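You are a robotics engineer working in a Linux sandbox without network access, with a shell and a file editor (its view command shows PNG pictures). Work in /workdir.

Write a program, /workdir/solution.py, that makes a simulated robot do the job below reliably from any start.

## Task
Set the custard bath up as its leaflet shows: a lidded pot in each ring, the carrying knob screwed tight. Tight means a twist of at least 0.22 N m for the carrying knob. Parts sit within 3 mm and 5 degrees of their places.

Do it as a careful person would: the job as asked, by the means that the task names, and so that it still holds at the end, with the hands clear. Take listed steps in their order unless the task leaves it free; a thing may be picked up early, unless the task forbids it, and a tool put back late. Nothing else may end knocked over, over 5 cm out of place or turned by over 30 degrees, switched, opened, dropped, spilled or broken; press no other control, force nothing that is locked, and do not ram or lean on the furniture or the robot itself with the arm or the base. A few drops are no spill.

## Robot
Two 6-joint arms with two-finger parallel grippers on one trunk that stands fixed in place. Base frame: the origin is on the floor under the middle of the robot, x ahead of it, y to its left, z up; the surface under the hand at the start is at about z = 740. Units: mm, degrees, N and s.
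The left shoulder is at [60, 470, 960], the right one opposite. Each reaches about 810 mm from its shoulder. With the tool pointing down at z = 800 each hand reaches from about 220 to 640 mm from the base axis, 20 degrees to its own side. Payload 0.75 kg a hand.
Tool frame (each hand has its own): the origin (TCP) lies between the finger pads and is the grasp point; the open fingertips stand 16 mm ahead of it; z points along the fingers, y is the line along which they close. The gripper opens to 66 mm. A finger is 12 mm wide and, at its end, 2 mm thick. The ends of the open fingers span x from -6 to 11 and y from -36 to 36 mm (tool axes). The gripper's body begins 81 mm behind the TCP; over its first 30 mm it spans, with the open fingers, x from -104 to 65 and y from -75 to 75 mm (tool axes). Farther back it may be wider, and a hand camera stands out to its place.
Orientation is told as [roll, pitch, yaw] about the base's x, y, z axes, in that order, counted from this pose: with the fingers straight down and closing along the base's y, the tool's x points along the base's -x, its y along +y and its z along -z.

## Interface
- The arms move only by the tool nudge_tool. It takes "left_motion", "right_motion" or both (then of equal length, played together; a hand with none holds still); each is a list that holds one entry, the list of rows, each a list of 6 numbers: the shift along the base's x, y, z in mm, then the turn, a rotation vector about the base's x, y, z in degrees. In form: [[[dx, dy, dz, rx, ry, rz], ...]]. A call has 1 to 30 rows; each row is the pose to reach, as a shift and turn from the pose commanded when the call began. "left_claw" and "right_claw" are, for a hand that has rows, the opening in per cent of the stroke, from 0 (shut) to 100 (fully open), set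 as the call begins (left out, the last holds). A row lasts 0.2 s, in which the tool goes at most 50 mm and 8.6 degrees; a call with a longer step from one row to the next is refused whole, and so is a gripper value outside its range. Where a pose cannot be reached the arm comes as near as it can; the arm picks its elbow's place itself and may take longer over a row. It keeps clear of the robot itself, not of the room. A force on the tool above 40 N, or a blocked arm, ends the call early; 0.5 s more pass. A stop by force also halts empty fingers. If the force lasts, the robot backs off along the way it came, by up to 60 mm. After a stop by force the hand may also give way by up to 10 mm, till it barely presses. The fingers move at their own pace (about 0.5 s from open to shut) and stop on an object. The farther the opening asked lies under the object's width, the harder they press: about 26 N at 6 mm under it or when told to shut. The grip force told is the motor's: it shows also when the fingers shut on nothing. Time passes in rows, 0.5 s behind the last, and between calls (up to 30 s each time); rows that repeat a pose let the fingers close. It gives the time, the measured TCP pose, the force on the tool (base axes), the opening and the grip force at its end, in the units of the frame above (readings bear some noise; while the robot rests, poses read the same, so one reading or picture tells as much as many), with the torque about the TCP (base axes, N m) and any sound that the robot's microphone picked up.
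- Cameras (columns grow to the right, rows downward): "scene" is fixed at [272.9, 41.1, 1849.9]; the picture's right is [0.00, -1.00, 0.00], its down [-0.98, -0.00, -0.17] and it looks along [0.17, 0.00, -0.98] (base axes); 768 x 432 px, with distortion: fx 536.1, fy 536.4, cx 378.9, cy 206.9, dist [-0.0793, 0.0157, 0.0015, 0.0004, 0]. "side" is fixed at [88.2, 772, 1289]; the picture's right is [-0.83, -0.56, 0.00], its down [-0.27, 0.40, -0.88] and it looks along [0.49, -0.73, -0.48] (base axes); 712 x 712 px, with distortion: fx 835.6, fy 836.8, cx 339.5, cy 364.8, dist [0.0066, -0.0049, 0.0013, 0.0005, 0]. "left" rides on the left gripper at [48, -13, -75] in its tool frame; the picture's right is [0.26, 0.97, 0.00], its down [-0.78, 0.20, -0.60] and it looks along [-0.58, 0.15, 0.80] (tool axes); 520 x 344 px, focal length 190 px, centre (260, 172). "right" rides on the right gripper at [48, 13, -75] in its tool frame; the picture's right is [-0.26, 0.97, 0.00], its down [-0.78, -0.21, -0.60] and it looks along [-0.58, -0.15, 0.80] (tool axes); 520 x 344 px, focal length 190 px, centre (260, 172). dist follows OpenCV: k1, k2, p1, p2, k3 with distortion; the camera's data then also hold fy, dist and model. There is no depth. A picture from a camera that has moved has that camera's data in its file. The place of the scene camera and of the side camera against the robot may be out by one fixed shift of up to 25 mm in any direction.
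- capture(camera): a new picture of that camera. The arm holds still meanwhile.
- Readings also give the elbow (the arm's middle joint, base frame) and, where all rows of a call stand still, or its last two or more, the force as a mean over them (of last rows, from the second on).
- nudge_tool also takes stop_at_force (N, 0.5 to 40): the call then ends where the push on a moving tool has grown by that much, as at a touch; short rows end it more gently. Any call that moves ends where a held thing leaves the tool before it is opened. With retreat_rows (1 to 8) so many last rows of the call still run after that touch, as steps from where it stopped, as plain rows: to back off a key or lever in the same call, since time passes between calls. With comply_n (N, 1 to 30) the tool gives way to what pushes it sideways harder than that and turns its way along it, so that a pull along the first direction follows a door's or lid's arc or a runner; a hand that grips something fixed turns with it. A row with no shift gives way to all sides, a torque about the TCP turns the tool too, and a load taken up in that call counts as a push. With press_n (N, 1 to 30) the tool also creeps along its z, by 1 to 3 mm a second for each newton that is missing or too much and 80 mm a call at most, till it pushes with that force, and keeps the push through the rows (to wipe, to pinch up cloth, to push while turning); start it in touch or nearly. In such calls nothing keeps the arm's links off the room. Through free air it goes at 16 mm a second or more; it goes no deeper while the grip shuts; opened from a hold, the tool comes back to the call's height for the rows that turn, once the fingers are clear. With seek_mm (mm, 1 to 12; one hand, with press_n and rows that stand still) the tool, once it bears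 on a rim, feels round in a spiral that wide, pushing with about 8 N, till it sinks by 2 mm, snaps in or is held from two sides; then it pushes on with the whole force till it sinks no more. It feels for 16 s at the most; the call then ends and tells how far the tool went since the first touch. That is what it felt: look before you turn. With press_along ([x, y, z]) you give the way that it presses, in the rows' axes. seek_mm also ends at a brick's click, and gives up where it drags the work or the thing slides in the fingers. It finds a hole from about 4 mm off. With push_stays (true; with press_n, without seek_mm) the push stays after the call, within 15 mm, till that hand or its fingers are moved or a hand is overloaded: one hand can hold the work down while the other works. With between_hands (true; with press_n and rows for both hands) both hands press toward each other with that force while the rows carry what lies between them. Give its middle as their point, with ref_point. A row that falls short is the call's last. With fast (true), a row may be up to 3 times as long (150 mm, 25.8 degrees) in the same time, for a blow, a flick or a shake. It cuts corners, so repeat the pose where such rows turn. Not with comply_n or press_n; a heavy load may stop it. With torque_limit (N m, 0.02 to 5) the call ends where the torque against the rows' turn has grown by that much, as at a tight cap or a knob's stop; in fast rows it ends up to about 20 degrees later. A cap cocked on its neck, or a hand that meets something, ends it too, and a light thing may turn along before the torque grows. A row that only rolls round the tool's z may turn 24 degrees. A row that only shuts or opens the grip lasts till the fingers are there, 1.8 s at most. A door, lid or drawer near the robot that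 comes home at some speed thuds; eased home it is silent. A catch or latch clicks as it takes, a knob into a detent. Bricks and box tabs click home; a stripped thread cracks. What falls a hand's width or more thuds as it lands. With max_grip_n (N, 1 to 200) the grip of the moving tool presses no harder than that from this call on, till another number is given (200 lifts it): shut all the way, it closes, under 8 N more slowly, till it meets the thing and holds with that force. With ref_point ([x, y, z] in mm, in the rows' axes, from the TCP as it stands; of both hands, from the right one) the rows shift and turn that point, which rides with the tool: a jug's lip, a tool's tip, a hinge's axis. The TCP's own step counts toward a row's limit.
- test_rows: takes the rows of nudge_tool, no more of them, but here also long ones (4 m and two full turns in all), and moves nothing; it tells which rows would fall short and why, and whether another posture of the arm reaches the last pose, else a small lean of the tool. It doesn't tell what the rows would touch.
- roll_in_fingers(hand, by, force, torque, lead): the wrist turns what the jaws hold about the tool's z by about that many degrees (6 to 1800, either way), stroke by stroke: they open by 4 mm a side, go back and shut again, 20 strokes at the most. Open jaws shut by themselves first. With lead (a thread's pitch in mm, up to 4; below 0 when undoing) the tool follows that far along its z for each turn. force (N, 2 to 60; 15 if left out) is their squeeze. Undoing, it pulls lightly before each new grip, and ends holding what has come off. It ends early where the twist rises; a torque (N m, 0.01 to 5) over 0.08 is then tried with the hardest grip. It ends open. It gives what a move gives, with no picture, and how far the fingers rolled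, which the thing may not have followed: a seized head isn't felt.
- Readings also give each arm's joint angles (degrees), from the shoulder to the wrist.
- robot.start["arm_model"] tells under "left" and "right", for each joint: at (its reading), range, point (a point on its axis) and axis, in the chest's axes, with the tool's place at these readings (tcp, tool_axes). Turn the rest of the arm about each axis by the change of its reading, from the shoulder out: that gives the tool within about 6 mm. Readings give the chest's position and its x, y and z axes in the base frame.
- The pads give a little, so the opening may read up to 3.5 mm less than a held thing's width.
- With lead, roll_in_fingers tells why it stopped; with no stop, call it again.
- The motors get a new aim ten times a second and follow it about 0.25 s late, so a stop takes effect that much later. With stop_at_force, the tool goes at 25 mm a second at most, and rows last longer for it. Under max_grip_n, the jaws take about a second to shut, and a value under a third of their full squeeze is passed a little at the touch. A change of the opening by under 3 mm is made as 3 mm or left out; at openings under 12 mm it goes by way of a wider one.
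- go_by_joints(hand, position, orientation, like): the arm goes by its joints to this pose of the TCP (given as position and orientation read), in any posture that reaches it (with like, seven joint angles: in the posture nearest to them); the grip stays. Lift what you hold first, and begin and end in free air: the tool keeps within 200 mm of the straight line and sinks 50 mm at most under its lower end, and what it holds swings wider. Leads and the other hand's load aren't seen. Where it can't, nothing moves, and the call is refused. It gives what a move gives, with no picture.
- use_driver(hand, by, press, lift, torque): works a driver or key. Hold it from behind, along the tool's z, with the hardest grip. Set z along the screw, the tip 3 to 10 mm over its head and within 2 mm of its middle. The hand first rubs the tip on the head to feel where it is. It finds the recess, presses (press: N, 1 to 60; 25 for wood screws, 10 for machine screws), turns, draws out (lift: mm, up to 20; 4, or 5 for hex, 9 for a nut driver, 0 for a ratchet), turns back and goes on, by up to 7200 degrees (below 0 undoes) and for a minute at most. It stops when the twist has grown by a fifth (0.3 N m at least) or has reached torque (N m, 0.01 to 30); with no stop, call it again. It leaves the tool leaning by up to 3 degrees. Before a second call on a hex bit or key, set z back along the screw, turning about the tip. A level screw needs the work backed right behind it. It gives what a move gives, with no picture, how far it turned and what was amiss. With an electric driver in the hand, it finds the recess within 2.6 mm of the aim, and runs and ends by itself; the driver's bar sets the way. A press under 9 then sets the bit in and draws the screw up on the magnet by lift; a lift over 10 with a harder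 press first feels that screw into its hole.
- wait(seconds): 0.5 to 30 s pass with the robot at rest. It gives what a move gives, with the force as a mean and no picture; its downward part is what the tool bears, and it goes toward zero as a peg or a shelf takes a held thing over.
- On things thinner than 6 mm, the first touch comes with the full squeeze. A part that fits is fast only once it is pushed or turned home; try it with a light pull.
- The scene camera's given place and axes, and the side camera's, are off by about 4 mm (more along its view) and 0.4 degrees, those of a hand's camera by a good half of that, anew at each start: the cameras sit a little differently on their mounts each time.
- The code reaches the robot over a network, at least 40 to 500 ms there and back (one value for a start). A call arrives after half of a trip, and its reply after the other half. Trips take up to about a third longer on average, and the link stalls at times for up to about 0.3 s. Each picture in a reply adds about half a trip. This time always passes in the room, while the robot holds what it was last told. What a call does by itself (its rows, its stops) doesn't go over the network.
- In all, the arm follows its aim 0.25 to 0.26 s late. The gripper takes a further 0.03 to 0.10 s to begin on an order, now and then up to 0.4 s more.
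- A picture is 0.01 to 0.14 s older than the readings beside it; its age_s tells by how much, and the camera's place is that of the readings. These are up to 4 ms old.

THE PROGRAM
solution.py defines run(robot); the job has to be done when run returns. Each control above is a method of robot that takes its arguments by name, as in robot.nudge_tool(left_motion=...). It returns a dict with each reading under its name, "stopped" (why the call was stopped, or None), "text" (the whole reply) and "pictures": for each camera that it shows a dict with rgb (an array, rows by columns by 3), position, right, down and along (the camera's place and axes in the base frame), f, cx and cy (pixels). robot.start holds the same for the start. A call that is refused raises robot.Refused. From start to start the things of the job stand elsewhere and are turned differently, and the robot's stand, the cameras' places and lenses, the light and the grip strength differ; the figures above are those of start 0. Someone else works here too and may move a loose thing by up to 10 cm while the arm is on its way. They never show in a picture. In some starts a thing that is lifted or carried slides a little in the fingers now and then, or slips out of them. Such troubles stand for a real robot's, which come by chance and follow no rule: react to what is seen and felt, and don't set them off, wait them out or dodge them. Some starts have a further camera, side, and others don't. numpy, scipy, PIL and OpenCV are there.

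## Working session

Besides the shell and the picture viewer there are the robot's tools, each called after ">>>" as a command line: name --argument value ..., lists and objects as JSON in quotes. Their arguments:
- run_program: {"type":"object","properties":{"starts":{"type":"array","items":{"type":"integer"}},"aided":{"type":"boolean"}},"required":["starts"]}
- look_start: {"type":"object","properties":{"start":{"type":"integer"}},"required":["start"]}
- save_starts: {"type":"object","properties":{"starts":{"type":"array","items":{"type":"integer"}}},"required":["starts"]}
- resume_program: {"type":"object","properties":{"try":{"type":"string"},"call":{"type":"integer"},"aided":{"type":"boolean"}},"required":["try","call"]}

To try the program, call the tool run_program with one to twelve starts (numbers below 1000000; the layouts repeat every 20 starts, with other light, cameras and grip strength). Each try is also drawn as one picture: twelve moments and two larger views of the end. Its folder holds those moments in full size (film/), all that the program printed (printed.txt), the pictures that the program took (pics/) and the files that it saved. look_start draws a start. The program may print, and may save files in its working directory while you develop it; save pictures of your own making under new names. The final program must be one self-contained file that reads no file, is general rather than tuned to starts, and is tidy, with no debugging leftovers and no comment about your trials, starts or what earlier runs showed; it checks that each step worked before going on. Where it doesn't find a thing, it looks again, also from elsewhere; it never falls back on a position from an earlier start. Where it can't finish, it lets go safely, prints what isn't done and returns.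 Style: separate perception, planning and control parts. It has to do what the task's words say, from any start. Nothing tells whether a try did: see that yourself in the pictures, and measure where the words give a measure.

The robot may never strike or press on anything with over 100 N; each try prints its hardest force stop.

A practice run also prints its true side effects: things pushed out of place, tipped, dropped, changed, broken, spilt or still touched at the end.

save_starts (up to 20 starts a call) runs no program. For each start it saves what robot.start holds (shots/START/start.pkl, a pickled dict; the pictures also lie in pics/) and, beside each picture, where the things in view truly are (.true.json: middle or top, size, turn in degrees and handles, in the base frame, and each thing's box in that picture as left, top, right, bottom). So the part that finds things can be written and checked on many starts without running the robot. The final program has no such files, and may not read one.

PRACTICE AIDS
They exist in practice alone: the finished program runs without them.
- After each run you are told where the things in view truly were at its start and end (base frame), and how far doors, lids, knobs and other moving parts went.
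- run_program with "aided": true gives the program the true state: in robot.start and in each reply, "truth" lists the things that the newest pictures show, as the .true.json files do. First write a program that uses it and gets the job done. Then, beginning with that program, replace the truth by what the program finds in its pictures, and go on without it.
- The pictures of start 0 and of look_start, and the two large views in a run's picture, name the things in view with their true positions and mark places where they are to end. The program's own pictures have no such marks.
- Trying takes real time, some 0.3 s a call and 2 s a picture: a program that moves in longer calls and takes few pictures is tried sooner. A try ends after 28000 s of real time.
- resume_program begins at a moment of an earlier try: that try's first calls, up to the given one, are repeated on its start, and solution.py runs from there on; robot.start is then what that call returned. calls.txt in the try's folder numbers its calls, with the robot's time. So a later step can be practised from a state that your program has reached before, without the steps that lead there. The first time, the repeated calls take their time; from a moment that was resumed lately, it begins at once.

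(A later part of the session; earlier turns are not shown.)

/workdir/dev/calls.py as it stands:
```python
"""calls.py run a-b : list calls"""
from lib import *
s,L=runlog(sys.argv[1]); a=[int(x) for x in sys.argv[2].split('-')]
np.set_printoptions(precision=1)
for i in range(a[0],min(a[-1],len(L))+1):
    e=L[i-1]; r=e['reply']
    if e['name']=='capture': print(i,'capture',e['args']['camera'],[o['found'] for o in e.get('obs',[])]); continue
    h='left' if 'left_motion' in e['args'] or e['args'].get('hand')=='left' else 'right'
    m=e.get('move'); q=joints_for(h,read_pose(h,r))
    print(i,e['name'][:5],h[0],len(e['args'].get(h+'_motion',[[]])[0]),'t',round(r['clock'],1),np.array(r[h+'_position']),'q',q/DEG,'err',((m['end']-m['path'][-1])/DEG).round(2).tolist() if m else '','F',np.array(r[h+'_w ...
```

>>> run_program --starts '[10,11,13,15,16,17,18,19]' --aided true

```text
start 10: the program ran to its end; ended at 991 s after 562 calls; force stops 0; side effects: none; picture: runs/018_start10/film.png
truly, at the start (base frame, mm): water bath pan middle [568.0, -16.0, 802.0], turned -86.0 degrees; perforated steel trivet middle [591.0, 352.0, 764.0], turned -93.0 degrees; spacer sleeve middle [621.0, 205.0, 757.0], turned -93.0 degrees; four-ring pot holder middle [600.0, -394.0, 783.0], turned -90.0 degrees; custard pot middle [532.0, -239.0, 779.0], turned -90.0 degrees; pot lid middle [514.0, 210.0, 765.0], turned -93.0 degrees; custard pot middle [447.0, -238.0, 779.0], turned -90.0 degrees; pot lid middle [439.0, 218.0, 765.0], turned -93.0 degrees; custard pot middle [446.0, -323.0, 779.0], turned -90.0 degrees; pot lid middle [443.0, 303.0, 765.0], turned -93.0 degrees; custard pot middle [445.0, -408.0, 779.0], turned -90.0 degrees; pot lid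 middle [447.0, 388.0, 765.0], turned -93.0 degrees; carrying knob middle [632.0, -245.0, 764.0], turned -90.0 degrees; trivet board middle [546.0, 314.0, 745.0], turned -93.0 degrees; pot board middle [546.0, -339.0, 745.0], turned -90.0 degrees; bath leaflet middle [819.0, 170.0, 873.0], turned -89.0 degrees
truly, at the end (base frame, mm): water bath pan middle [593.0, -24.0, 802.0], turned -75.0 degrees; perforated steel trivet middle [593.0, -24.0, 759.0], turned -115.0 degrees; spacer sleeve middle [593.0, -24.0, 780.0], turned -123.0 degrees; four-ring pot holder middle [592.0, -24.0, 820.0], turned 14.0 degrees; custard pot middle [542.0, 4.0, 783.0], turned -138.0 degrees; pot lid middle [542.0, 3.0, 821.0], turned -90.0 degrees; custard pot middle [621.0, 27.0, 783.0], turned 102.0 degrees; pot lid middle [621.0, 26.0, 821.0], turned -160.0 degrees; custard pot middle [642.0, -55.0, 783.0], turned 13.0 degrees; pot lid middle [643.0, -56.0, 821.0], turned 77.0 degrees; custard pot middle [562.0, -73.0, 783.0], turned -37.0 degrees; pot lid middle [562.0, -74.0, 821.0], turned -79.0 degrees; carrying knob middle [593.0, -24.0, 868.0], turned 149.0 degrees; checked napkin middle [475.0, -644.0, 758.0], its own corners [[512.0, -611.0, 741.0], [571.0, -702.0, 741.0], [487.0, -741.0, 741.0], [345.0, -535.0, 741.0]], 28% lying open; pot board middle [546.0, -339.0, 745.0], turned -90.0 degrees; trivet board middle [546.0, 314.0, 745.0], turned -93.0 degrees
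255    ! ['stopped in row 10 (right hand): the torque grew by the amount asked; the commanded pose is now the measured one']
266   twist 0.431
515    ! ["right hand out of reach, approached as far as the arm can: row 4 (row 4: the arm would meet the robot's body; short by 9.0 mm and 0.0 degrees)"]
516 something stops the fingers at the pan; trying again
528    ! ["right hand out of reach, approached as far as the arm can: row 3 (row 3: the arm would meet the robot's body; short by 3.0 mm and 0.0 degrees)"]
529 something stops the fingers at the pan; trying again
562 pics 163 clock 992 real s 1413 cpu 42

start 11: the program ran to its end; ended at 1424 s after 783 calls; force stops 0; side effects: none; picture: runs/018_start11/film.png
truly, at the start (base frame, mm): water bath pan middle [482.0, -9.0, 802.0], turned -92.0 degrees; perforated steel trivet middle [598.0, 330.0, 764.0], turned -90.0 degrees; spacer sleeve middle [635.0, 185.0, 757.0], turned -90.0 degrees; four-ring pot holder middle [620.0, -398.0, 783.0], turned -90.0 degrees; custard pot middle [550.0, -243.0, 779.0], turned -90.0 degrees; pot lid middle [527.0, 185.0, 765.0], turned -90.0 degrees; custard pot middle [465.0, -243.0, 779.0], turned -90.0 degrees; pot lid middle [452.0, 190.0, 765.0], turned -90.0 degrees; custard pot middle [465.0, -328.0, 779.0], turned -90.0 degrees; pot lid middle [452.0, 275.0, 765.0], turned -90.0 degrees; custard pot middle [465.0, -413.0, 779.0], turned -90.0 degrees; pot lid middle [452.0, 360.0, 765.0], turned -90.0 degrees; carrying knob middle [650.0, -248.0, 764.0], turned -90.0 degrees; trivet board middle [555.0, 290.0, 745.0], turned -90.0 degrees; pot board middle [565.0, -343.0, 745.0], turned -90.0 degrees
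truly, at the end (base frame, mm): water bath pan middle [348.0, -22.0, 802.0], turned -98.0 degrees; perforated steel trivet middle [347.0, -22.0, 759.0], turned -140.0 degrees; spacer sleeve middle [348.0, -22.0, 780.0], turned -169.0 degrees; four-ring pot holder middle [348.0, -22.0, 820.0], turned -11.0 degrees; custard pot middle [315.0, 27.0, 783.0], turned -151.0 degrees; pot lid middle [315.0, 26.0, 821.0], turned -120.0 degrees; custard pot middle [395.0, 9.0, 783.0], turned 89.0 degrees; pot lid middle [395.0, 9.0, 821.0], turned -170.0 degrees; custard pot middle [381.0, -72.0, 783.0], turned -21.0 degrees; pot lid middle [347.0, 291.0, 755.0], turned -111.0 degrees; custard pot middle [299.0, -56.0, 783.0], turned -61.0 degrees; pot lid middle [452.0, 360.0, 765.0], turned -90.0 degrees; carrying knob middle [348.0, -22.0, 868.0], turned 55.0 degrees; checked napkin middle [475.0, -644.0, 758.0], its own corners [[512.0, -611.0, 741.0], [571.0, -702.0, 741.0], [487.0, -741.0, 741.0], [345.0, -535.0, 741.0]], 28% lying open; pot board middle [565.0, -343.0, 745.0], turned -90.0 degrees; trivet board middle [555.0, 290.0, 745.0], turned -90.0 degrees
155 the knob is not where it should be; trying again
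258    ! ['stopped in row 11 (right hand): the torque grew by the amount asked; the commanded pose is now the measured one']
264   twist 0.45
466   sunk False lid off [ 3.1 -2.   4.1] tilt 1.1
472   sunk False lid off [ 2.2 -2.6  4.2] tilt 1.1
478   sunk False lid off [ 1.3 -2.1  5. ] tilt 0.9
484   sunk False lid off [ 2.3 -2.3  4.9] tilt 1.2
490   sunk False lid off [ 3.  -2.2  4.8] tilt 1.3
492 the lid does not go down into its place; trying again
521   sunk False lid off [ 2.5 -2.6  5.1] tilt 1.2
527   sunk False lid off [ 3.  -1.9  5.2] tilt 1.2
533   sunk False lid off [ 2.8 -2.8  4.4] tilt 1.2
539   sunk False lid off [ 2.9 -2.3  4.4] tilt 1.0
545   sunk False lid off [ 3.2 -1.7  4.3] tilt 1.0
547 the lid does not go down into its place; trying again
576   sunk False lid off [ 2.1 -2.1  5.3] tilt 1.0
582   sunk False lid off [ 2.5 -2.6  4. ] tilt 1.1
588   sunk False lid off [ 2.8 -2.4  4.5] tilt 1.2
594   sunk False lid off [ 2.8 -2.2  4.1] tilt 1.2
600   sunk False lid off [ 3.6 -2.   3.9] tilt 1.2
602 the lid does not go down into its place; trying again
632   sunk False lid off [ 1.7 -1.8  2.8] tilt 0.9
638   sunk False lid off [ 1.4 -1.   3.3] tilt 0.6
646   sunk False lid off [ 1.4 -2.6  3. ] tilt 1.0
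652   sunk False lid off [ 1.3 -2.   2.6] tilt 0.8
658   sunk False lid off [ 1.7 -1.4  3.5] tilt 0.9
660 the lid does not go down into its place; trying again
691   sunk False lid off [ 1.6 -3.2  4.2] tilt 1.2
697   sunk False lid off [ 1.2 -1.1  5.7] tilt 0.9
703   sunk False lid off [ 3.3 -2.1  4. ] tilt 1.0
709   sunk False lid off [ 2.2 -2.4  4.5] tilt 1.1
715   sunk False lid off [ 3.  -2.2  4.3] tilt 1.3
717 the lid does not go down into its place; trying again
745   sunk False lid off [ 3.1 -2.6  4.5] tilt 1.3
751   sunk False lid off [ 2.8 -2.3  4.6] tilt 1.2
759   sunk False lid off [ 3.3 -2.   4.6] tilt 1.2
765   sunk False lid off [ 2.8 -0.5  5.3] tilt 0.8
771   sunk False lid off [ 3.4 -2.4  4.2] tilt 1.2
773 Giving up: the lid does not go down into its place. Not done: put the lid on pot 3; put the lid on pot 4; look the bath over; slide the pan back to where it stood; take the hands clear.
783 pics 254 clock 1424 real s 2083 cpu 68

start 13: the program ran to its end; ended at 1080 s after 643 calls; force stops 0; side effects: none; picture: runs/018_start13/film.png
truly, at the start (base frame, mm): water bath pan middle [568.0, -28.0, 802.0], turned -94.0 degrees; perforated steel trivet middle [598.0, 330.0, 764.0], turned -90.0 degrees; spacer sleeve middle [635.0, 185.0, 757.0], turned -90.0 degrees; four-ring pot holder middle [614.0, -396.0, 783.0], turned -88.0 degrees; custard pot middle [539.0, -243.0, 779.0], turned -88.0 degrees; pot lid middle [527.0, 185.0, 765.0], turned -90.0 degrees; custard pot middle [454.0, -246.0, 779.0], turned -88.0 degrees; pot lid middle [452.0, 190.0, 765.0], turned -90.0 degrees; custard pot middle [456.0, -331.0, 779.0], turned -88.0 degrees; pot lid middle [452.0, 275.0, 765.0], turned -90.0 degrees; custard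 pot middle [459.0, -416.0, 779.0], turned -88.0 degrees; pot lid middle [452.0, 360.0, 765.0], turned -90.0 degrees; carrying knob middle [639.0, -245.0, 764.0], turned -88.0 degrees; pot board middle [557.0, -343.0, 745.0], turned -88.0 degrees; trivet board middle [555.0, 290.0, 745.0], turned -90.0 degrees
truly, at the end (base frame, mm): water bath pan middle [338.0, -24.0, 802.0], turned -104.0 degrees; perforated steel trivet middle [338.0, -24.0, 759.0], turned 166.0 degrees; spacer sleeve middle [338.0, -25.0, 780.0], turned 179.0 degrees; four-ring pot holder middle [337.0, -25.0, 820.0], turned -13.0 degrees; custard pot middle [287.0, -56.0, 783.0], turned -93.0 degrees; pot lid middle [307.0, 23.0, 821.0], turned -120.0 degrees; custard pot middle [307.0, 24.0, 783.0], turned 137.0 degrees; pot lid middle [385.0, 7.0, 821.0], turned -164.0 degrees; custard pot middle [386.0, 7.0, 783.0], turned 108.0 degrees; pot lid middle [367.0, -74.0, 821.0], turned 40.0 degrees; custard pot middle [367.0, -75.0, 783.0], turned 13.0 degrees; pot lid middle [452.0, 360.0, 765.0], turned -90.0 degrees; carrying knob middle [338.0, -24.0, 868.0], turned -178.0 degrees; checked napkin middle [475.0, -644.0, 758.0], its own corners [[512.0, -611.0, 741.0], [571.0, -702.0, 741.0], [487.0, -741.0, 741.0], [345.0, -535.0, 741.0]], 28% lying open; pot board middle [557.0, -343.0, 745.0], turned -88.0 degrees; trivet board middle [555.0, 290.0, 745.0], turned -90.0 degrees
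260    ! ['stopped in row 11 (right hand): the torque grew by the amount asked; the commanded pose is now the measured one']
267   twist 0.452
285 the pot cannot be seated as it is held; trying again
305 the pot cannot be seated as it is held; trying again
326 the pot cannot be seated as it is held; trying again
346 the pot cannot be seated as it is held; trying again
369 the pot cannot be seated as it is held; trying again
555 the lid cannot be seated as it is held; trying again
582   sunk False lid off [ 0.5 -2.6  4.4] tilt 0.8
588   sunk False lid off [ 1.1 -2.9  4.1] tilt 0.9
594   sunk False lid off [ 0.7 -3.1  4.4] tilt 1.0
600   sunk False lid off [ 0.7 -3.1  4.3] tilt 0.8
606   sunk False lid off [ 0.2 -2.9  4.9] tilt 0.7
608 the lid does not go down into its place; trying again
609    ! ["stopped in row 1 (left hand): the force on the tool changed by as much as was asked; the commanded pose now lies on the row's line, as far along as the tool g
623 the lid is not where it should be; trying again
629 the lid is not where it should be; trying again
639   made out lid [386.2   6.5 822. ] tilt 1 score 0.95
639 no hand can take the lid where it is; trying again
643 Giving up: no hand can take the lid where it is. Not done: put the lid on pot 3; put the lid on pot 4; look the bath over; slide the pan back to where it stood; take the hands clear.
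643 pics 189 clock 1080 real s 1473 cpu 59

start 15: the program ran to its end; ended at 1277 s after 571 calls; force stops 0; side effects: none; picture: runs/018_start15/film.png
truly, at the start (base frame, mm): water bath pan middle [499.0, -16.0, 802.0], turned -84.0 degrees; perforated steel trivet middle [594.0, 342.0, 764.0], turned -95.0 degrees; spacer sleeve middle [617.0, 194.0, 757.0], turned -95.0 degrees; four-ring pot holder middle [617.0, -391.0, 783.0], turned -86.0 degrees; custard pot middle [537.0, -241.0, 779.0], turned -86.0 degrees; pot lid middle [510.0, 204.0, 765.0], turned -95.0 degrees; custard pot middle [452.0, -247.0, 779.0], turned -86.0 degrees; pot lid middle [435.0, 216.0, 765.0], turned -95.0 degrees; custard pot middle [457.0, -332.0, 779.0], turned -86.0 degrees; pot lid middle [443.0, 301.0, 765.0], turned -95.0 degrees; custard pot middle [463.0, -417.0, 779.0], turned -86.0 degrees; pot lid middle [451.0, 386.0, 765.0], turned -95.0 degrees; carrying knob middle [637.0, -240.0, 764.0], turned -86.0 degrees; pot board middle [558.0, -340.0, 745.0], turned -86.0 degrees
truly, at the end (base frame, mm): water bath pan middle [501.0, -20.0, 802.0], turned -83.0 degrees; perforated steel trivet middle [501.0, -20.0, 759.0], turned 166.0 degrees; spacer sleeve middle [501.0, -21.0, 780.0], turned -164.0 degrees; four-ring pot holder middle [501.0, -20.0, 820.0], turned 7.0 degrees; custard pot middle [455.0, 15.0, 783.0], turned -143.0 degrees; pot lid middle [456.0, 15.0, 821.0], turned -103.0 degrees; custard pot middle [537.0, 27.0, 783.0], turned 82.0 degrees; pot lid middle [537.0, 25.0, 821.0], turned 167.0 degrees; custard pot middle [549.0, -56.0, 783.0], turned 8.0 degrees; pot lid middle [548.0, -56.0, 821.0], turned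 67.0 degrees; custard pot middle [466.0, -66.0, 783.0], turned -36.0 degrees; pot lid middle [466.0, -66.0, 821.0], turned 57.0 degrees; carrying knob middle [501.0, -20.0, 868.0], turned 56.0 degrees; checked napkin middle [475.0, -644.0, 758.0], its own corners [[512.0, -611.0, 741.0], [571.0, -702.0, 741.0], [487.0, -741.0, 741.0], [345.0, -535.0, 741.0]], 28% lying open; pot board middle [558.0, -340.0, 745.0], turned -86.0 degrees; trivet board middle [547.0, 306.0, 745.0], turned -95.0 degrees
253    ! ['stopped in row 10 (right hand): the torque grew by the amount asked; the commanded pose is now the measured one']
261   twist 0.428
273 the pot is not where it should be; trying again
512    ! ["right hand out of reach, approached as far as the arm can: row 3 (row 3: the arm would meet the robot's body; short by 6.0 mm and 0.0 degrees)"]
513 something stops the fingers at the pan; trying again
526    ! ["right hand out of reach, approached as far as the arm can: row 3 (row 3: the arm would meet the robot's body; short by 7.0 mm and 0.0 degrees)"]
527 something stops the fingers at the pan; trying again
540    ! ["right hand out of reach, approached as far as the arm can: row 3 (row 3: the arm would meet the robot's body; short by 5.0 mm and 0.0 degrees)"]
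541 something stops the fingers at the pan; trying again
554    ! ["right hand out of reach, approached as far as the arm can: row 6 (row 6: the arm would meet the robot's body; short by 7.0 mm and 1.0 degrees)"]
571 pics 164 clock 1277 real s 1643 cpu 44

start 16: the program ran to its end; ended at 1036 s after 585 calls; force stops 0; side effects: none; picture: runs/018_start16/film.png
truly, at the start (base frame, mm): water bath pan middle [556.0, -14.0, 802.0], turned -84.0 degrees; perforated steel trivet middle [590.0, 342.0, 764.0], turned -92.0 degrees; spacer sleeve middle [621.0, 195.0, 757.0], turned -92.0 degrees; four-ring pot holder middle [609.0, -394.0, 783.0], turned -95.0 degrees; custard pot middle [554.0, -233.0, 779.0], turned -95.0 degrees; pot lid middle [513.0, 199.0, 765.0], turned -92.0 degrees; custard pot middle [470.0, -225.0, 779.0], turned -95.0 degrees; pot lid middle [439.0, 208.0, 765.0], turned -92.0 degrees; custard pot middle [462.0, -310.0, 779.0], turned -95.0 degrees; pot lid middle [442.0, 292.0, 765.0], turned -92.0 degrees; custard pot middle [454.0, -395.0, 779.0], turned -95.0 degrees; pot lid middle [445.0, 377.0, 765.0], turned -92.0 degrees; carrying knob middle [653.0, -248.0, 764.0], turned -95.0 degrees; trivet board middle [545.0, 303.0, 745.0], turned -92.0 degrees; pot board middle [560.0, -334.0, 745.0], turned -95.0 degrees; bath leaflet middle [819.0, 167.0, 873.0], turned -94.0 degrees
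truly, at the end (base frame, mm): water bath pan middle [338.0, -18.0, 802.0], turned -82.0 degrees; perforated steel trivet middle [338.0, -18.0, 759.0], turned -133.0 degrees; spacer sleeve middle [338.0, -18.0, 780.0], turned -112.0 degrees; four-ring pot holder middle [338.0, -18.0, 820.0], turned 9.0 degrees; custard pot middle [290.0, 16.0, 783.0], turned -156.0 degrees; pot lid middle [291.0, 16.0, 821.0], turned -101.0 degrees; custard pot middle [372.0, 30.0, 783.0], turned 82.0 degrees; pot lid middle [373.0, 29.0, 821.0], turned -172.0 degrees; custard pot middle [384.0, -54.0, 783.0], turned 14.0 degrees; pot lid middle [385.0, -54.0, 821.0], turned 77.0 degrees; custard pot middle [303.0, -66.0, 783.0], turned -46.0 degrees; pot lid middle [304.0, -67.0, 821.0], turned -152.0 degrees; carrying knob middle [338.0, -18.0, 868.0], turned -16.0 degrees; checked napkin middle [475.0, -644.0, 758.0], its own corners [[512.0, -611.0, 741.0], [571.0, -702.0, 741.0], [487.0, -741.0, 741.0], [345.0, -535.0, 741.0]], 28% lying open; pot board middle [560.0, -334.0, 745.0], turned -95.0 degrees; trivet board middle [545.0, 303.0, 745.0], turned -92.0 degrees
259    ! ['stopped in row 11 (right hand): the torque grew by the amount asked; the commanded pose is now the measured one']
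265   twist 0.423
277 the pot is not where it should be; trying again
516    ! ["right hand out of reach, approached as far as the arm can: row 3 (row 3: the arm would meet the robot's body; short by 9.0 mm and 0.0 degrees)"]
517 something stops the fingers at the pan; trying again
529    ! ["right hand out of reach, approached as far as the arm can: row 3 (row 3: the arm would meet the robot's body; short by 7.0 mm and 0.0 degrees)"]
530 something stops the fingers at the pan; trying again
542    ! ["right hand out of reach, approached as far as the arm can: row 3 (row 3: the arm would meet the robot's body; short by 7.0 mm and 0.0 degrees)"]
543 something stops the fingers at the pan; trying again
555    ! ["right hand out of reach, approached as far as the arm can: row 3 (row 3: the arm would meet the robot's body; short by 8.0 mm and 0.0 degrees)"]
556 something stops the fingers at the pan; trying again
568    ! ["right hand out of reach, approached as far as the arm can: row 3 (row 3: the arm would meet the robot's body; short by 8.0 mm and 0.0 degrees)"]
569 something stops the fingers at the pan; trying again
581    ! ["right hand out of reach, approached as far as the arm can: row 3 (row 3: the arm would meet the robot's body; short by 8.0 mm and 0.0 degrees)"]
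582 Giving up: something stops the fingers at the pan. Not done: slide the pan back to where it stood; take the hands clear.
585 pics 170 clock 1036 real s 1356 cpu 43

start 17: the program ran to its end; ended at 902 s after 530 calls; force stops 0; side effects: none; picture: runs/018_start17/film.png
truly, at the start (base frame, mm): water bath pan middle [524.0, -18.0, 802.0], turned -83.0 degrees; perforated steel trivet middle [572.0, 352.0, 764.0], turned -86.0 degrees; spacer sleeve middle [618.0, 210.0, 757.0], turned -86.0 degrees; four-ring pot holder middle [603.0, -382.0, 783.0], turned -92.0 degrees; custard pot middle [539.0, -224.0, 779.0], turned -92.0 degrees; pot lid middle [510.0, 203.0, 765.0], turned -86.0 degrees; custard pot middle [454.0, -221.0, 779.0], turned -92.0 degrees; pot lid middle [435.0, 203.0, 765.0], turned -86.0 degrees; custard pot middle [450.0, -306.0, 779.0], turned -92.0 degrees; pot lid middle [429.0, 288.0, 765.0], turned -86.0 degrees; custard pot middle [447.0, -391.0, 779.0], turned -92.0 degrees; pot lid middle [424.0, 373.0, 765.0], turned -86.0 degrees; carrying knob middle [638.0, -233.0, 764.0], turned -92.0 degrees; pot board middle [550.0, -325.0, 745.0], turned -92.0 degrees; trivet board middle [531.0, 309.0, 745.0], turned -86.0 degrees
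truly, at the end (base frame, mm): water bath pan middle [525.0, -19.0, 802.0], turned -83.0 degrees; perforated steel trivet middle [525.0, -19.0, 759.0], turned -26.0 degrees; spacer sleeve middle [525.0, -19.0, 780.0], turned -126.0 degrees; four-ring pot holder middle [525.0, -19.0, 820.0], turned 6.0 degrees; custard pot middle [479.0, 19.0, 783.0], turned -150.0 degrees; pot lid middle [479.0, 19.0, 821.0], turned -105.0 degrees; custard pot middle [559.0, 26.0, 783.0], turned 99.0 degrees; pot lid middle [558.0, 26.0, 821.0], turned -165.0 degrees; custard pot middle [570.0, -55.0, 783.0], turned 0.0 degrees; pot lid middle [570.0, -55.0, 821.0], turned 84.0 degrees; custard pot middle [489.0, -66.0, 783.0], turned -39.0 degrees; pot lid middle [489.0, -65.0, 821.0], turned 6.0 degrees; carrying knob middle [525.0, -19.0, 868.0], turned 36.0 degrees; checked napkin middle [475.0, -644.0, 758.0], its own corners [[512.0, -611.0, 741.0], [571.0, -702.0, 741.0], [487.0, -741.0, 741.0], [345.0, -535.0, 741.0]], 28% lying open; trivet board middle [531.0, 310.0, 745.0], turned -86.0 degrees; pot board middle [550.0, -325.0, 745.0], turned -92.0 degrees
257    ! ['stopped in row 11 (right hand): the torque grew by the amount asked; the commanded pose is now the measured one']
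265   twist 0.461
530 pics 152 clock 902 real s 1333 cpu 42

start 18: the program ran to its end; ended at 987 s after 534 calls; force stops 0; side effects: none; picture: runs/018_start18/film.png
truly, at the start (base frame, mm): water bath pan middle [507.0, -14.0, 802.0], turned -86.0 degrees; perforated steel trivet middle [602.0, 354.0, 764.0], turned -98.0 degrees; spacer sleeve middle [619.0, 205.0, 757.0], turned -98.0 degrees; four-ring pot holder middle [612.0, -376.0, 783.0], turned -88.0 degrees; custard pot middle [536.0, -224.0, 779.0], turned -88.0 degrees; pot lid middle [512.0, 220.0, 765.0], turned -98.0 degrees; custard pot middle [451.0, -228.0, 779.0], turned -88.0 degrees; pot lid middle [438.0, 235.0, 765.0], turned -98.0 degrees; custard pot middle [454.0, -313.0, 779.0], turned -88.0 degrees; pot lid middle [450.0, 319.0, 765.0], turned -98.0 degrees; custard pot middle [458.0, -398.0, 779.0], turned -88.0 degrees; pot lid middle [462.0, 403.0, 765.0], turned -98.0 degrees; carrying knob middle [636.0, -225.0, 764.0], turned -88.0 degrees; pot board middle [555.0, -323.0, 745.0], turned -88.0 degrees; trivet board middle [554.0, 320.0, 745.0], turned -98.0 degrees
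truly, at the end (base frame, mm): water bath pan middle [512.0, -15.0, 802.0], turned -77.0 degrees; perforated steel trivet middle [512.0, -16.0, 759.0], turned -132.0 degrees; spacer sleeve middle [512.0, -15.0, 780.0], turned -131.0 degrees; four-ring pot holder middle [512.0, -15.0, 820.0], turned 13.0 degrees; custard pot middle [462.0, 15.0, 783.0], turned -142.0 degrees; pot lid middle [462.0, 15.0, 821.0], turned -101.0 degrees; custard pot middle [543.0, 33.0, 783.0], turned 100.0 degrees; pot lid middle [543.0, 33.0, 821.0], turned -170.0 degrees; custard pot middle [563.0, -45.0, 783.0], turned 9.0 degrees; pot lid middle [563.0, -46.0, 821.0], turned 70.0 degrees; custard pot middle [481.0, -64.0, 783.0], turned -31.0 degrees; pot lid middle [480.0, -63.0, 821.0], turned -80.0 degrees; carrying knob middle [512.0, -15.0, 868.0], turned 29.0 degrees; checked napkin middle [475.0, -644.0, 758.0], its own corners [[512.0, -611.0, 741.0], [571.0, -702.0, 741.0], [487.0, -741.0, 741.0], [345.0, -535.0, 741.0]], 28% lying open; pot board middle [555.0, -323.0, 745.0], turned -88.0 degrees; trivet board middle [554.0, 320.0, 745.0], turned -98.0 degrees
253    ! ['stopped in row 12 (right hand): the torque grew by the amount asked; the commanded pose is now the measured one']
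263   twist 0.443
534 pics 155 clock 987 real s 1366 cpu 41

start 19: the program ran to its end; ended at 1011 s after 541 calls; force stops 0; side effects: none; picture: runs/018_start19/film.png
truly, at the start (base frame, mm): water bath pan middle [526.0, -21.0, 802.0], turned -87.0 degrees; perforated steel trivet middle [574.0, 347.0, 764.0], turned -89.0 degrees; spacer sleeve middle [614.0, 203.0, 757.0], turned -89.0 degrees; four-ring pot holder middle [596.0, -379.0, 783.0], turned -88.0 degrees; custard pot middle [519.0, -227.0, 779.0], turned -88.0 degrees; pot lid middle [506.0, 200.0, 765.0], turned -89.0 degrees; custard pot middle [434.0, -231.0, 779.0], turned -88.0 degrees; pot lid middle [431.0, 204.0, 765.0], turned -89.0 degrees; custard pot middle [438.0, -315.0, 779.0], turned -88.0 degrees; pot lid middle [430.0, 289.0, 765.0], turned -89.0 degrees; custard pot middle [441.0, -400.0, 779.0], turned -88.0 degrees; pot lid middle [428.0, 374.0, 765.0], turned -89.0 degrees; carrying knob middle [619.0, -228.0, 764.0], turned -88.0 degrees; pot board middle [538.0, -326.0, 745.0], turned -88.0 degrees; trivet board middle [532.0, 306.0, 745.0], turned -89.0 degrees; checked napkin middle [475.0, -644.0, 758.0], its own corners [[512.0, -611.0, 741.0], [571.0, -702.0, 741.0], [487.0, -741.0, 741.0], [345.0, -535.0, 741.0]], 28% lying open
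truly, at the end (base frame, mm): water bath pan middle [522.0, -24.0, 802.0], turned -84.0 degrees; perforated steel trivet middle [522.0, -24.0, 759.0], turned -28.0 degrees; spacer sleeve middle [522.0, -23.0, 780.0], turned -128.0 degrees; four-ring pot holder middle [522.0, -23.0, 820.0], turned 6.0 degrees; custard pot middle [478.0, 14.0, 783.0], turned -148.0 degrees; pot lid middle [479.0, 14.0, 821.0], turned -97.0 degrees; custard pot middle [558.0, 21.0, 783.0], turned 103.0 degrees; pot lid middle [557.0, 20.0, 821.0], turned -168.0 degrees; custard pot middle [567.0, -61.0, 783.0], turned 4.0 degrees; pot lid middle [567.0, -60.0, 821.0], turned 82.0 degrees; custard pot middle [485.0, -70.0, 783.0], turned -48.0 degrees; pot lid middle [485.0, -71.0, 821.0], turned 112.0 degrees; carrying knob middle [522.0, -24.0, 868.0], turned 64.0 degrees; checked napkin middle [475.0, -644.0, 758.0], its own corners [[512.0, -611.0, 741.0], [571.0, -702.0, 741.0], [487.0, -741.0, 741.0], [345.0, -535.0, 741.0]], 28% lying open; pot board middle [538.0, -326.0, 745.0], turned -88.0 degrees; trivet board middle [532.0, 306.0, 745.0], turned -89.0 degrees
255    ! ['stopped in row 10 (right hand): the torque grew by the amount asked; the commanded pose is now the measured one']
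262   twist 0.459
509    ! ["right hand out of reach, approached as far as the arm can: row 4 (row 4: the arm would meet the robot's body; short by 5.0 mm and 0.0 degrees)"]
510 something stops the fingers at the pan; trying again
541 pics 156 clock 1011 real s 1379 cpu 41
```

```bash
cd /workdir; grep -n "at lid\|at pot\|STEP" runs/018_start11/trace.txt | head -40; sed -n '/STEP 14/,$p' runs/018_start11/trace.txt | head -24
```

```text
1:0 STEP 0 get the arms ready t 0
2:4 STEP 1 find the pan t 5
16:21 STEP 2 draw the pan within reach t 59
19:45 STEP 3 put the trivet on the post t 100
25:79 STEP 4 put the sleeve on the post t 164
31:114 STEP 5 put the holder on the post t 233
37:146 STEP 6 start the knob on its thread t 293
40:155 STEP 6 start the knob on its thread t 314
50:204 STEP 7 screw the knob tight t 410
60:267 STEP 8 set pot 1 in its ring t 556
61:279   at pot right lean 5 az 210 q [28.8 37.2 84.4  1.1 63.6  0.9] [ 458.4 -243.6  750.5]
66:296 STEP 9 set pot 2 in its ring t 610
67:308   at pot right lean 5 az 30 q [24.3 44.4 70.5  1.5 60.1 -3.8] [ 543.6 -241.   750. ]
72:326 STEP 10 set pot 3 in its ring t 668
73:338   at pot right lean 5 az 40 q [ 18.1  26.5 104.    3.6  44.9 -21.7] [ 460.1 -327.3  750.4]
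78:355 STEP 11 set pot 4 in its ring t 717
79:366   at pot right lean 5 az 10 q [  7.6  23.7 109.3   1.1  42.2   0. ] [ 461.5 -412.1  750.3]
86:392 STEP 12 put the lid on pot 1 t 777
87:404   at lid left lean 10 az 320 q [-37.1  33.5  97.1   2.6  36.8   4.1] [445.  188.1 750. ]
92:418 STEP 13 put the lid on pot 2 t 821
93:431   at lid left lean 5 az 330 q [-33.1  47.   70.1   3.7  55.9  -2.6] [520.6 182.5 750.1]
98:445 STEP 14 put the lid on pot 3 t 868
99:457   at lid left lean 15 az 150 q [-28.5  41.1  83.3   4.1  68.2   1.7] [446.5 272.9 750.2]
114:500 STEP 14 put the lid on pot 3 t 959
115:512   at lid left lean 15 az 140 q [-44.6  35.9  96.3   2.4  60.4  -3.3] [340.5 200.4 740.3]
130:555 STEP 14 put the lid on pot 3 t 1050
131:566   at lid left lean 15 az 150 q [-33.4  28.5 111.2   2.5  53.1  -2.3] [341.1 290.3 740.6]
146:610 STEP 14 put the lid on pot 3 t 1139
147:621   at lid left lean 15 az 140 q [-44.6  35.9  96.3   2.4  60.5  -3.4] [340.6 199.5 740.4]
162:669 STEP 14 put the lid on pot 3 t 1235
163:681   at lid left lean 15 az 150 q [-33.7  28.2 111.6   2.6  53.   -2.5] [339.4 290.3 740.3]
178:725 STEP 14 put the lid on pot 3 t 1326
179:736   at lid left lean 15 az 140 q [-44.8  35.7  96.7   2.5  60.6  -3.6] [339.5 200.  740.4]
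445 STEP 14 put the lid on pot 3 t 868
457   at lid left lean 15 az 150 q [-28.5  41.1  83.3   4.1  68.2   1.7] [446.5 272.9 750.2]
458   pinch lid 15.6
465   lined lid off [-0.3  0.6  9.1] tilt 0.3
466   sunk False lid off [ 3.1 -2.   4.1] tilt 1.1
471   lined lid off [ 0.   0.1 13.2] tilt 0.3
472   sunk False lid off [ 2.2 -2.6  4.2] tilt 1.1
477   lined lid off [-0.4 -0.3 13.1] tilt 0.3
478   sunk False lid off [ 1.3 -2.1  5. ] tilt 0.9
483   lined lid off [ 0.6  0.6 12.5] tilt 0.1
484   sunk False lid off [ 2.3 -2.3  4.9] tilt 1.2
489   lined lid off [-1.   0.3 11.4] tilt 0.2
490   sunk False lid off [ 3.  -2.2  4.8] tilt 1.3
492 the lid does not go down into its place; trying again
500   seek pan False
500   aside lid [340.5 200.4 740.4] 0 
500 STEP 14 put the lid on pot 3 t 959
512   at lid left lean 15 az 140 q [-44.6  35.9  96.3   2.4  60.4  -3.3] [340.5 200.4 740.3]
513   pinch lid 15.6
520   lined lid off [-1.4  0.3 11.4] tilt 0.4
521   sunk False lid off [ 2.5 -2.6  5.1] tilt 1.2
526   lined lid off [ 0.3  0.  12.4] tilt 0.1
527   sunk False lid off [ 3.  -1.9  5.2] tilt 1.2
532   lined lid off [-0.3 -0.  14.8] tilt 0.3
```

```bash
cd /workdir && sed -n '/STEP 8/,$p' runs/018_start13/trace.txt | cut -c1-170 | head -120
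```

```text
270 STEP 8 set pot 1 in its ring t 497
282   at pot right lean 0 az 40 q [29.2 32.8 92.5  1.  55.3 -9.3] [ 454.4 -247.7  750.6]
283   pinch pot 51.2
285 the pot cannot be seated as it is held; trying again
292   seek pan False
292   aside pot [ 338.9 -261.8  741.3] 0 
292 STEP 8 set pot 1 in its ring t 534
302   at pot right lean 0 az 40 q [ 36.2  19.4 119.5   1.5  41.7  -3. ] [ 337.7 -262.8  740.7]
303   pinch pot 51.0
305 the pot cannot be seated as it is held; trying again
312   seek pan False
312   aside pot [ 338.1 -380.4  741.2] 1 
312 STEP 8 set pot 1 in its ring t 565
323   at pot right lean 0 az 30 q [24.8 46.3 66.5  1.1 68.  -3.7] [ 540.1 -245.8  750. ]
324   pinch pot 51.2
326 the pot cannot be seated as it is held; trying again
333   seek pan False
333   aside pot [ 339.4 -261.7  739.8] 0 
333 STEP 8 set pot 1 in its ring t 598
343   at pot right lean 0 az 40 q [ 36.5  19.6 119.4   1.3  41.7  -2.4] [ 338.9 -261.2  740.5]
344   pinch pot 51.2
346 the pot cannot be seated as it is held; trying again
353   seek pot False
353   seek pan False
355   seek pan False
355   aside pot [ 582.6 -410.8  751.4] 1 
355 STEP 8 set pot 1 in its ring t 633
366   at pot right lean 0 az 30 q [ 18.9  27.9 101.6   1.1  51.4  -9.8] [ 457.  -332.8  750.4]
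367   pinch pot 51.2
369 the pot cannot be seated as it is held; trying again
376   seek pan False
376   aside pot [ 370.7 -259.8  740.3] 0 
376 STEP 8 set pot 1 in its ring t 665
381   seek pot False
386   at pot right lean 5 az 210 q [ 33.7  25.5 108.6   1.5  51.6   4.9] [ 369.9 -259.6  740.6]
387   pinch pot 51.5
392   seek pot True
394   lined pot off [ 0.8 -0.8 36.8] tilt 0.4
398   sunk True pot off [ 0.1  0.7 -0.7] tilt 0.2
403   set pot off [ 0.1  0.7 -0.4] tilt 0.5
403 STEP 9 set pot 2 in its ring t 706
415   at pot right lean 5 az 80 q [ 14.6  11.3 133.7   9.7  34.  -71.3] [ 339.2 -380.8  740.4]
416   pinch pot 51.5
423   lined pot off [ 0.3  0.4 41. ] tilt 0.3
427   sunk True pot off [ 0.1 -0.2  0.4] tilt 0.1
432   set pot off [-0.4  0.1  0.3] tilt 0.4
432 STEP 10 set pot 3 in its ring t 754
443   at pot right lean 5 az 10 q [  7.1  23.1 110.4   1.7  42.3  -2.2] [ 459.2 -417.5  749.8]
444   pinch pot 51.0
451   lined pot off [-0.1 -0.4 39.1] tilt 0.2
455   sunk True pot off [-0.1 -1.4 -0.3] tilt 0.0
460   set pot off [-0.  -1.5 -0. ] tilt 0.6
460 STEP 11 set pot 4 in its ring t 795
471   at pot right lean 5 az 10 q [ 6.1 42.6 74.2  1.5 59.2 -2.6] [ 584.2 -410.3  750. ]
472   pinch pot 51.2
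479   lined pot off [ 0.8 -0.4 39.3] tilt 0.1
483   sunk True pot off [-1.3 -1.1 -0.2] tilt 0.1
488   set pot off [-1.8 -1.4  0.5] tilt 0.7
488 STEP 12 put the lid on pot 1 t 840
499   at lid left lean 15 az 320 q [-36.2  32.3 100.5   0.2  32.2   7.2] [453.6 188.2 750. ]
500   pinch lid 15.4
507   lined lid off [-0.8  0.8  8.4] tilt 0.4
508   sunk True lid off [-1.1  1.1  0.3] tilt 0.3
513   set lid off [-1.1  1.  -0.3] tilt 0.3
513 STEP 13 put the lid on pot 2 t 876
526   at lid left lean 5 az 330 q [-32.5  48.2  67.6   2.8  59.3  -1.5] [527.7 183.1 750. ]
527   pinch lid 15.7
534   lined lid off [-0.2  0.1 11.3] tilt 0.2
535   sunk True lid off [ 0.1 -1.  -0.1] tilt 0.2
540   set lid off [-0.1 -0.9  0.4] tilt 0.1
540 STEP 14 put the lid on pot 3 t 916
552   at lid left lean 15 az 150 q [-28.   42.3  81.1   3.6  71.9   2.6] [453.  273.1 750.2]
553   pinch lid 15.7
555 the lid cannot be seated as it is held; trying again
562   seek pan False
562   aside lid [340.1 229.5 741.2] 0 
562 STEP 14 put the lid on pot 3 t 950
573   at lid left lean 15 az 140 q [-41.7  33.1 101.8   2.5  60.3  -0.4] [339.9 229.5 741.4]
574   pinch lid 15.7
581   lined lid off [-0.6 -0.6 11.6] tilt 0.3
582   sunk False lid off [ 0.5 -2.6  4.4] tilt 0.8
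587   lined lid off [ 0.6 -0.9 15.2] tilt 0.2
588   sunk False lid off [ 1.1 -2.9  4.1] tilt 0.9
593   lined lid off [ 0.8 -0.4 12.5] tilt 0.1
594   sunk False lid off [ 0.7 -3.1  4.4] tilt 1.0
599   lined lid off [-0.   0.7  7.6] tilt 0.4
600   sunk False lid off [ 0.7 -3.1  4.3] tilt 0.8
605   lined lid off [-0.7  0.7  9.5] tilt 0.2
606   sunk False lid off [ 0.2 -2.9  4.9] tilt 0.7
608 the lid does not go down into its place; trying again
609    ! ["stopped in row 1 (left hand): the force on the tool changed by as much as was asked; the commanded pose now lies on the row's line, as far along as the tool g
614 STEP 14 put the lid on pot 3 t 1013
619   set lid off [ 3.5 -3.6 18.5] tilt 2.2
623   seek lid False
623 the lid is not where it should be; trying again
623 STEP 14 put the lid on pot 3 t 1030
625   set lid off [-0.3 -4.1 17.3] tilt 2.7
627   seek lid False
629   seek lid False
629 the lid is not where it should be; trying again
629 STEP 14 put the lid on pot 3 t 1042
631   leads [393.1  -2.  765. ] [367.6 -80.5 750. ]
639   made out lid [386.2   6.5 822. ] tilt 1 score 0.95
639 no hand can take the lid where it is; trying again
639 STEP 14 put the lid on pot 3 t 1067
643 Giving up: no hand can take the lid where it is. Not done: put the lid on pot 3; put the lid on pot 4; look the bath over; slide the pan back to where it stood; take 
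643 pics 189 clock 1080 real s 1473 cpu 59
```

```bash
cd /workdir/dev && python calls.py 018_start11 462-472 | cut -c1-220; python ov.py 018_start11 2 2 465 467; ls ../runs/018_start11/film; cat ov.py
```

```text
462 nudge l 19 t 904.9 [371.3 -76.9 863.8] q [-63.3  54.3  42.   10.   68.8 156.5] err [-0.13, -0.14, 0.71, -0.11, -0.44, 0.03] F [ 2.1 -1.6 -3.1] w 15.6 
463 capture left [{12: True, 0: True, 1: True, 5: True, 3: True, 11: True, 7: True}]
464 nudge l 4 t 907.0 [372.3 -77.1 851.2] q [-63.1  54.8  43.4   9.9  66.6 156.8] err [0.04, 0.04, 0.27, -0.15, -0.17, 0.12] F [  7.  -12.5  -1. ] w 15.6 
465 capture left [{12: True, 0: True, 1: True, 5: True, 3: True, 11: True, 7: True}]
466 nudge l 5 t 909.4 [374.8 -79.3 846.3] q [-63.2  54.7  44.9  10.5  63.9 156.7] err [0.1, -0.38, -0.22, 0.29, -0.5, 0.29] F [ 11.6 -21.1   3.1] w 15.6 
467 capture left [{12: True, 0: True, 1: True, 5: True, 11: True, 7: True}]
468 nudge l 5 t 912.0 [374.3 -78.6 861.6] q [-63.2  53.6  44.   10.4  65.8 156.8] err [-0.01, -0.27, 0.67, -0.06, -0.39, -0.2] F [-5.4 11.  -3.6] w 15.6 
469 capture left [{12: True, 0: True, 1: True, 5: True, 3: True, 11: True, 7: True}]
470 nudge l 4 t 914.2 [372.6 -77.5 855.1] q [-63.2  54.4  43.6  10.   66.5 156.5] err [0.02, -0.37, 0.27, -0.16, -0.03, -0.08] F [-7.4 14.6 -2. ] w 15.6 
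471 capture left [{12: True, 0: True, 1: True, 5: True, 3: True, 11: True, 7: True}]
472 nudge l 6 t 916.7 [374.2 -79.8 846.1] q [-63.2  54.8  44.7  10.3  64.  156.7] err [0.09, -0.38, -0.25, 0.04, -0.51, 0.46] F [ 10.3 -21.1   2.7] w 15.6 
00_0s.png
01_58s.png
02_135s.png
03_206s.png
04_321s.png
05_455s.png
06_656s.png
07_765s.png
08_877s.png
09_1019s.png
10_1313s.png
11_1424s.png
"""ov.py run cols scale calls... (a-b ranges): overlays -> dev/a.png"""
from lib import *
s,L=runlog(sys.argv[1]); cols=int(sys.argv[2]); sc=float(sys.argv[3]); ims=[]
for a in sys.argv[4:]:
    a=[int(x) for x in a.split('-')]
    for i in range(a[0],min(a[-1],len(L))+1):
        e=L[i-1]
        if 'obs' not in e: continue
        o=e['obs'][-1]; E=restore(o['before']); E.mean=o['after']; h=e['args']['camera']; pic=Picture(e['reply']['pictures'][h]); E.cover_fingers(h,pic)
        S=max(2,int(sc)); im=overlay(E,h,pic,{E.parts[k]:v for x in e['obs'] for k,v in x['found'].items()},S); im=cv2.resize(im,None,fx=sc/S,fy=sc/S,interpolation=cv2.INTER_AREA)
        cv2.putText(im,str(i),(4,16),0,.55,(0,255,255),2); ims.append(im)
ims+=[0*ims[0]]*(-len(ims)%cols); cv2.imwrite('/workdir/dev/a.png',np.vstack([np.hstack(ims[i:i+cols]) for i in range(0,len(ims),cols)]))
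```

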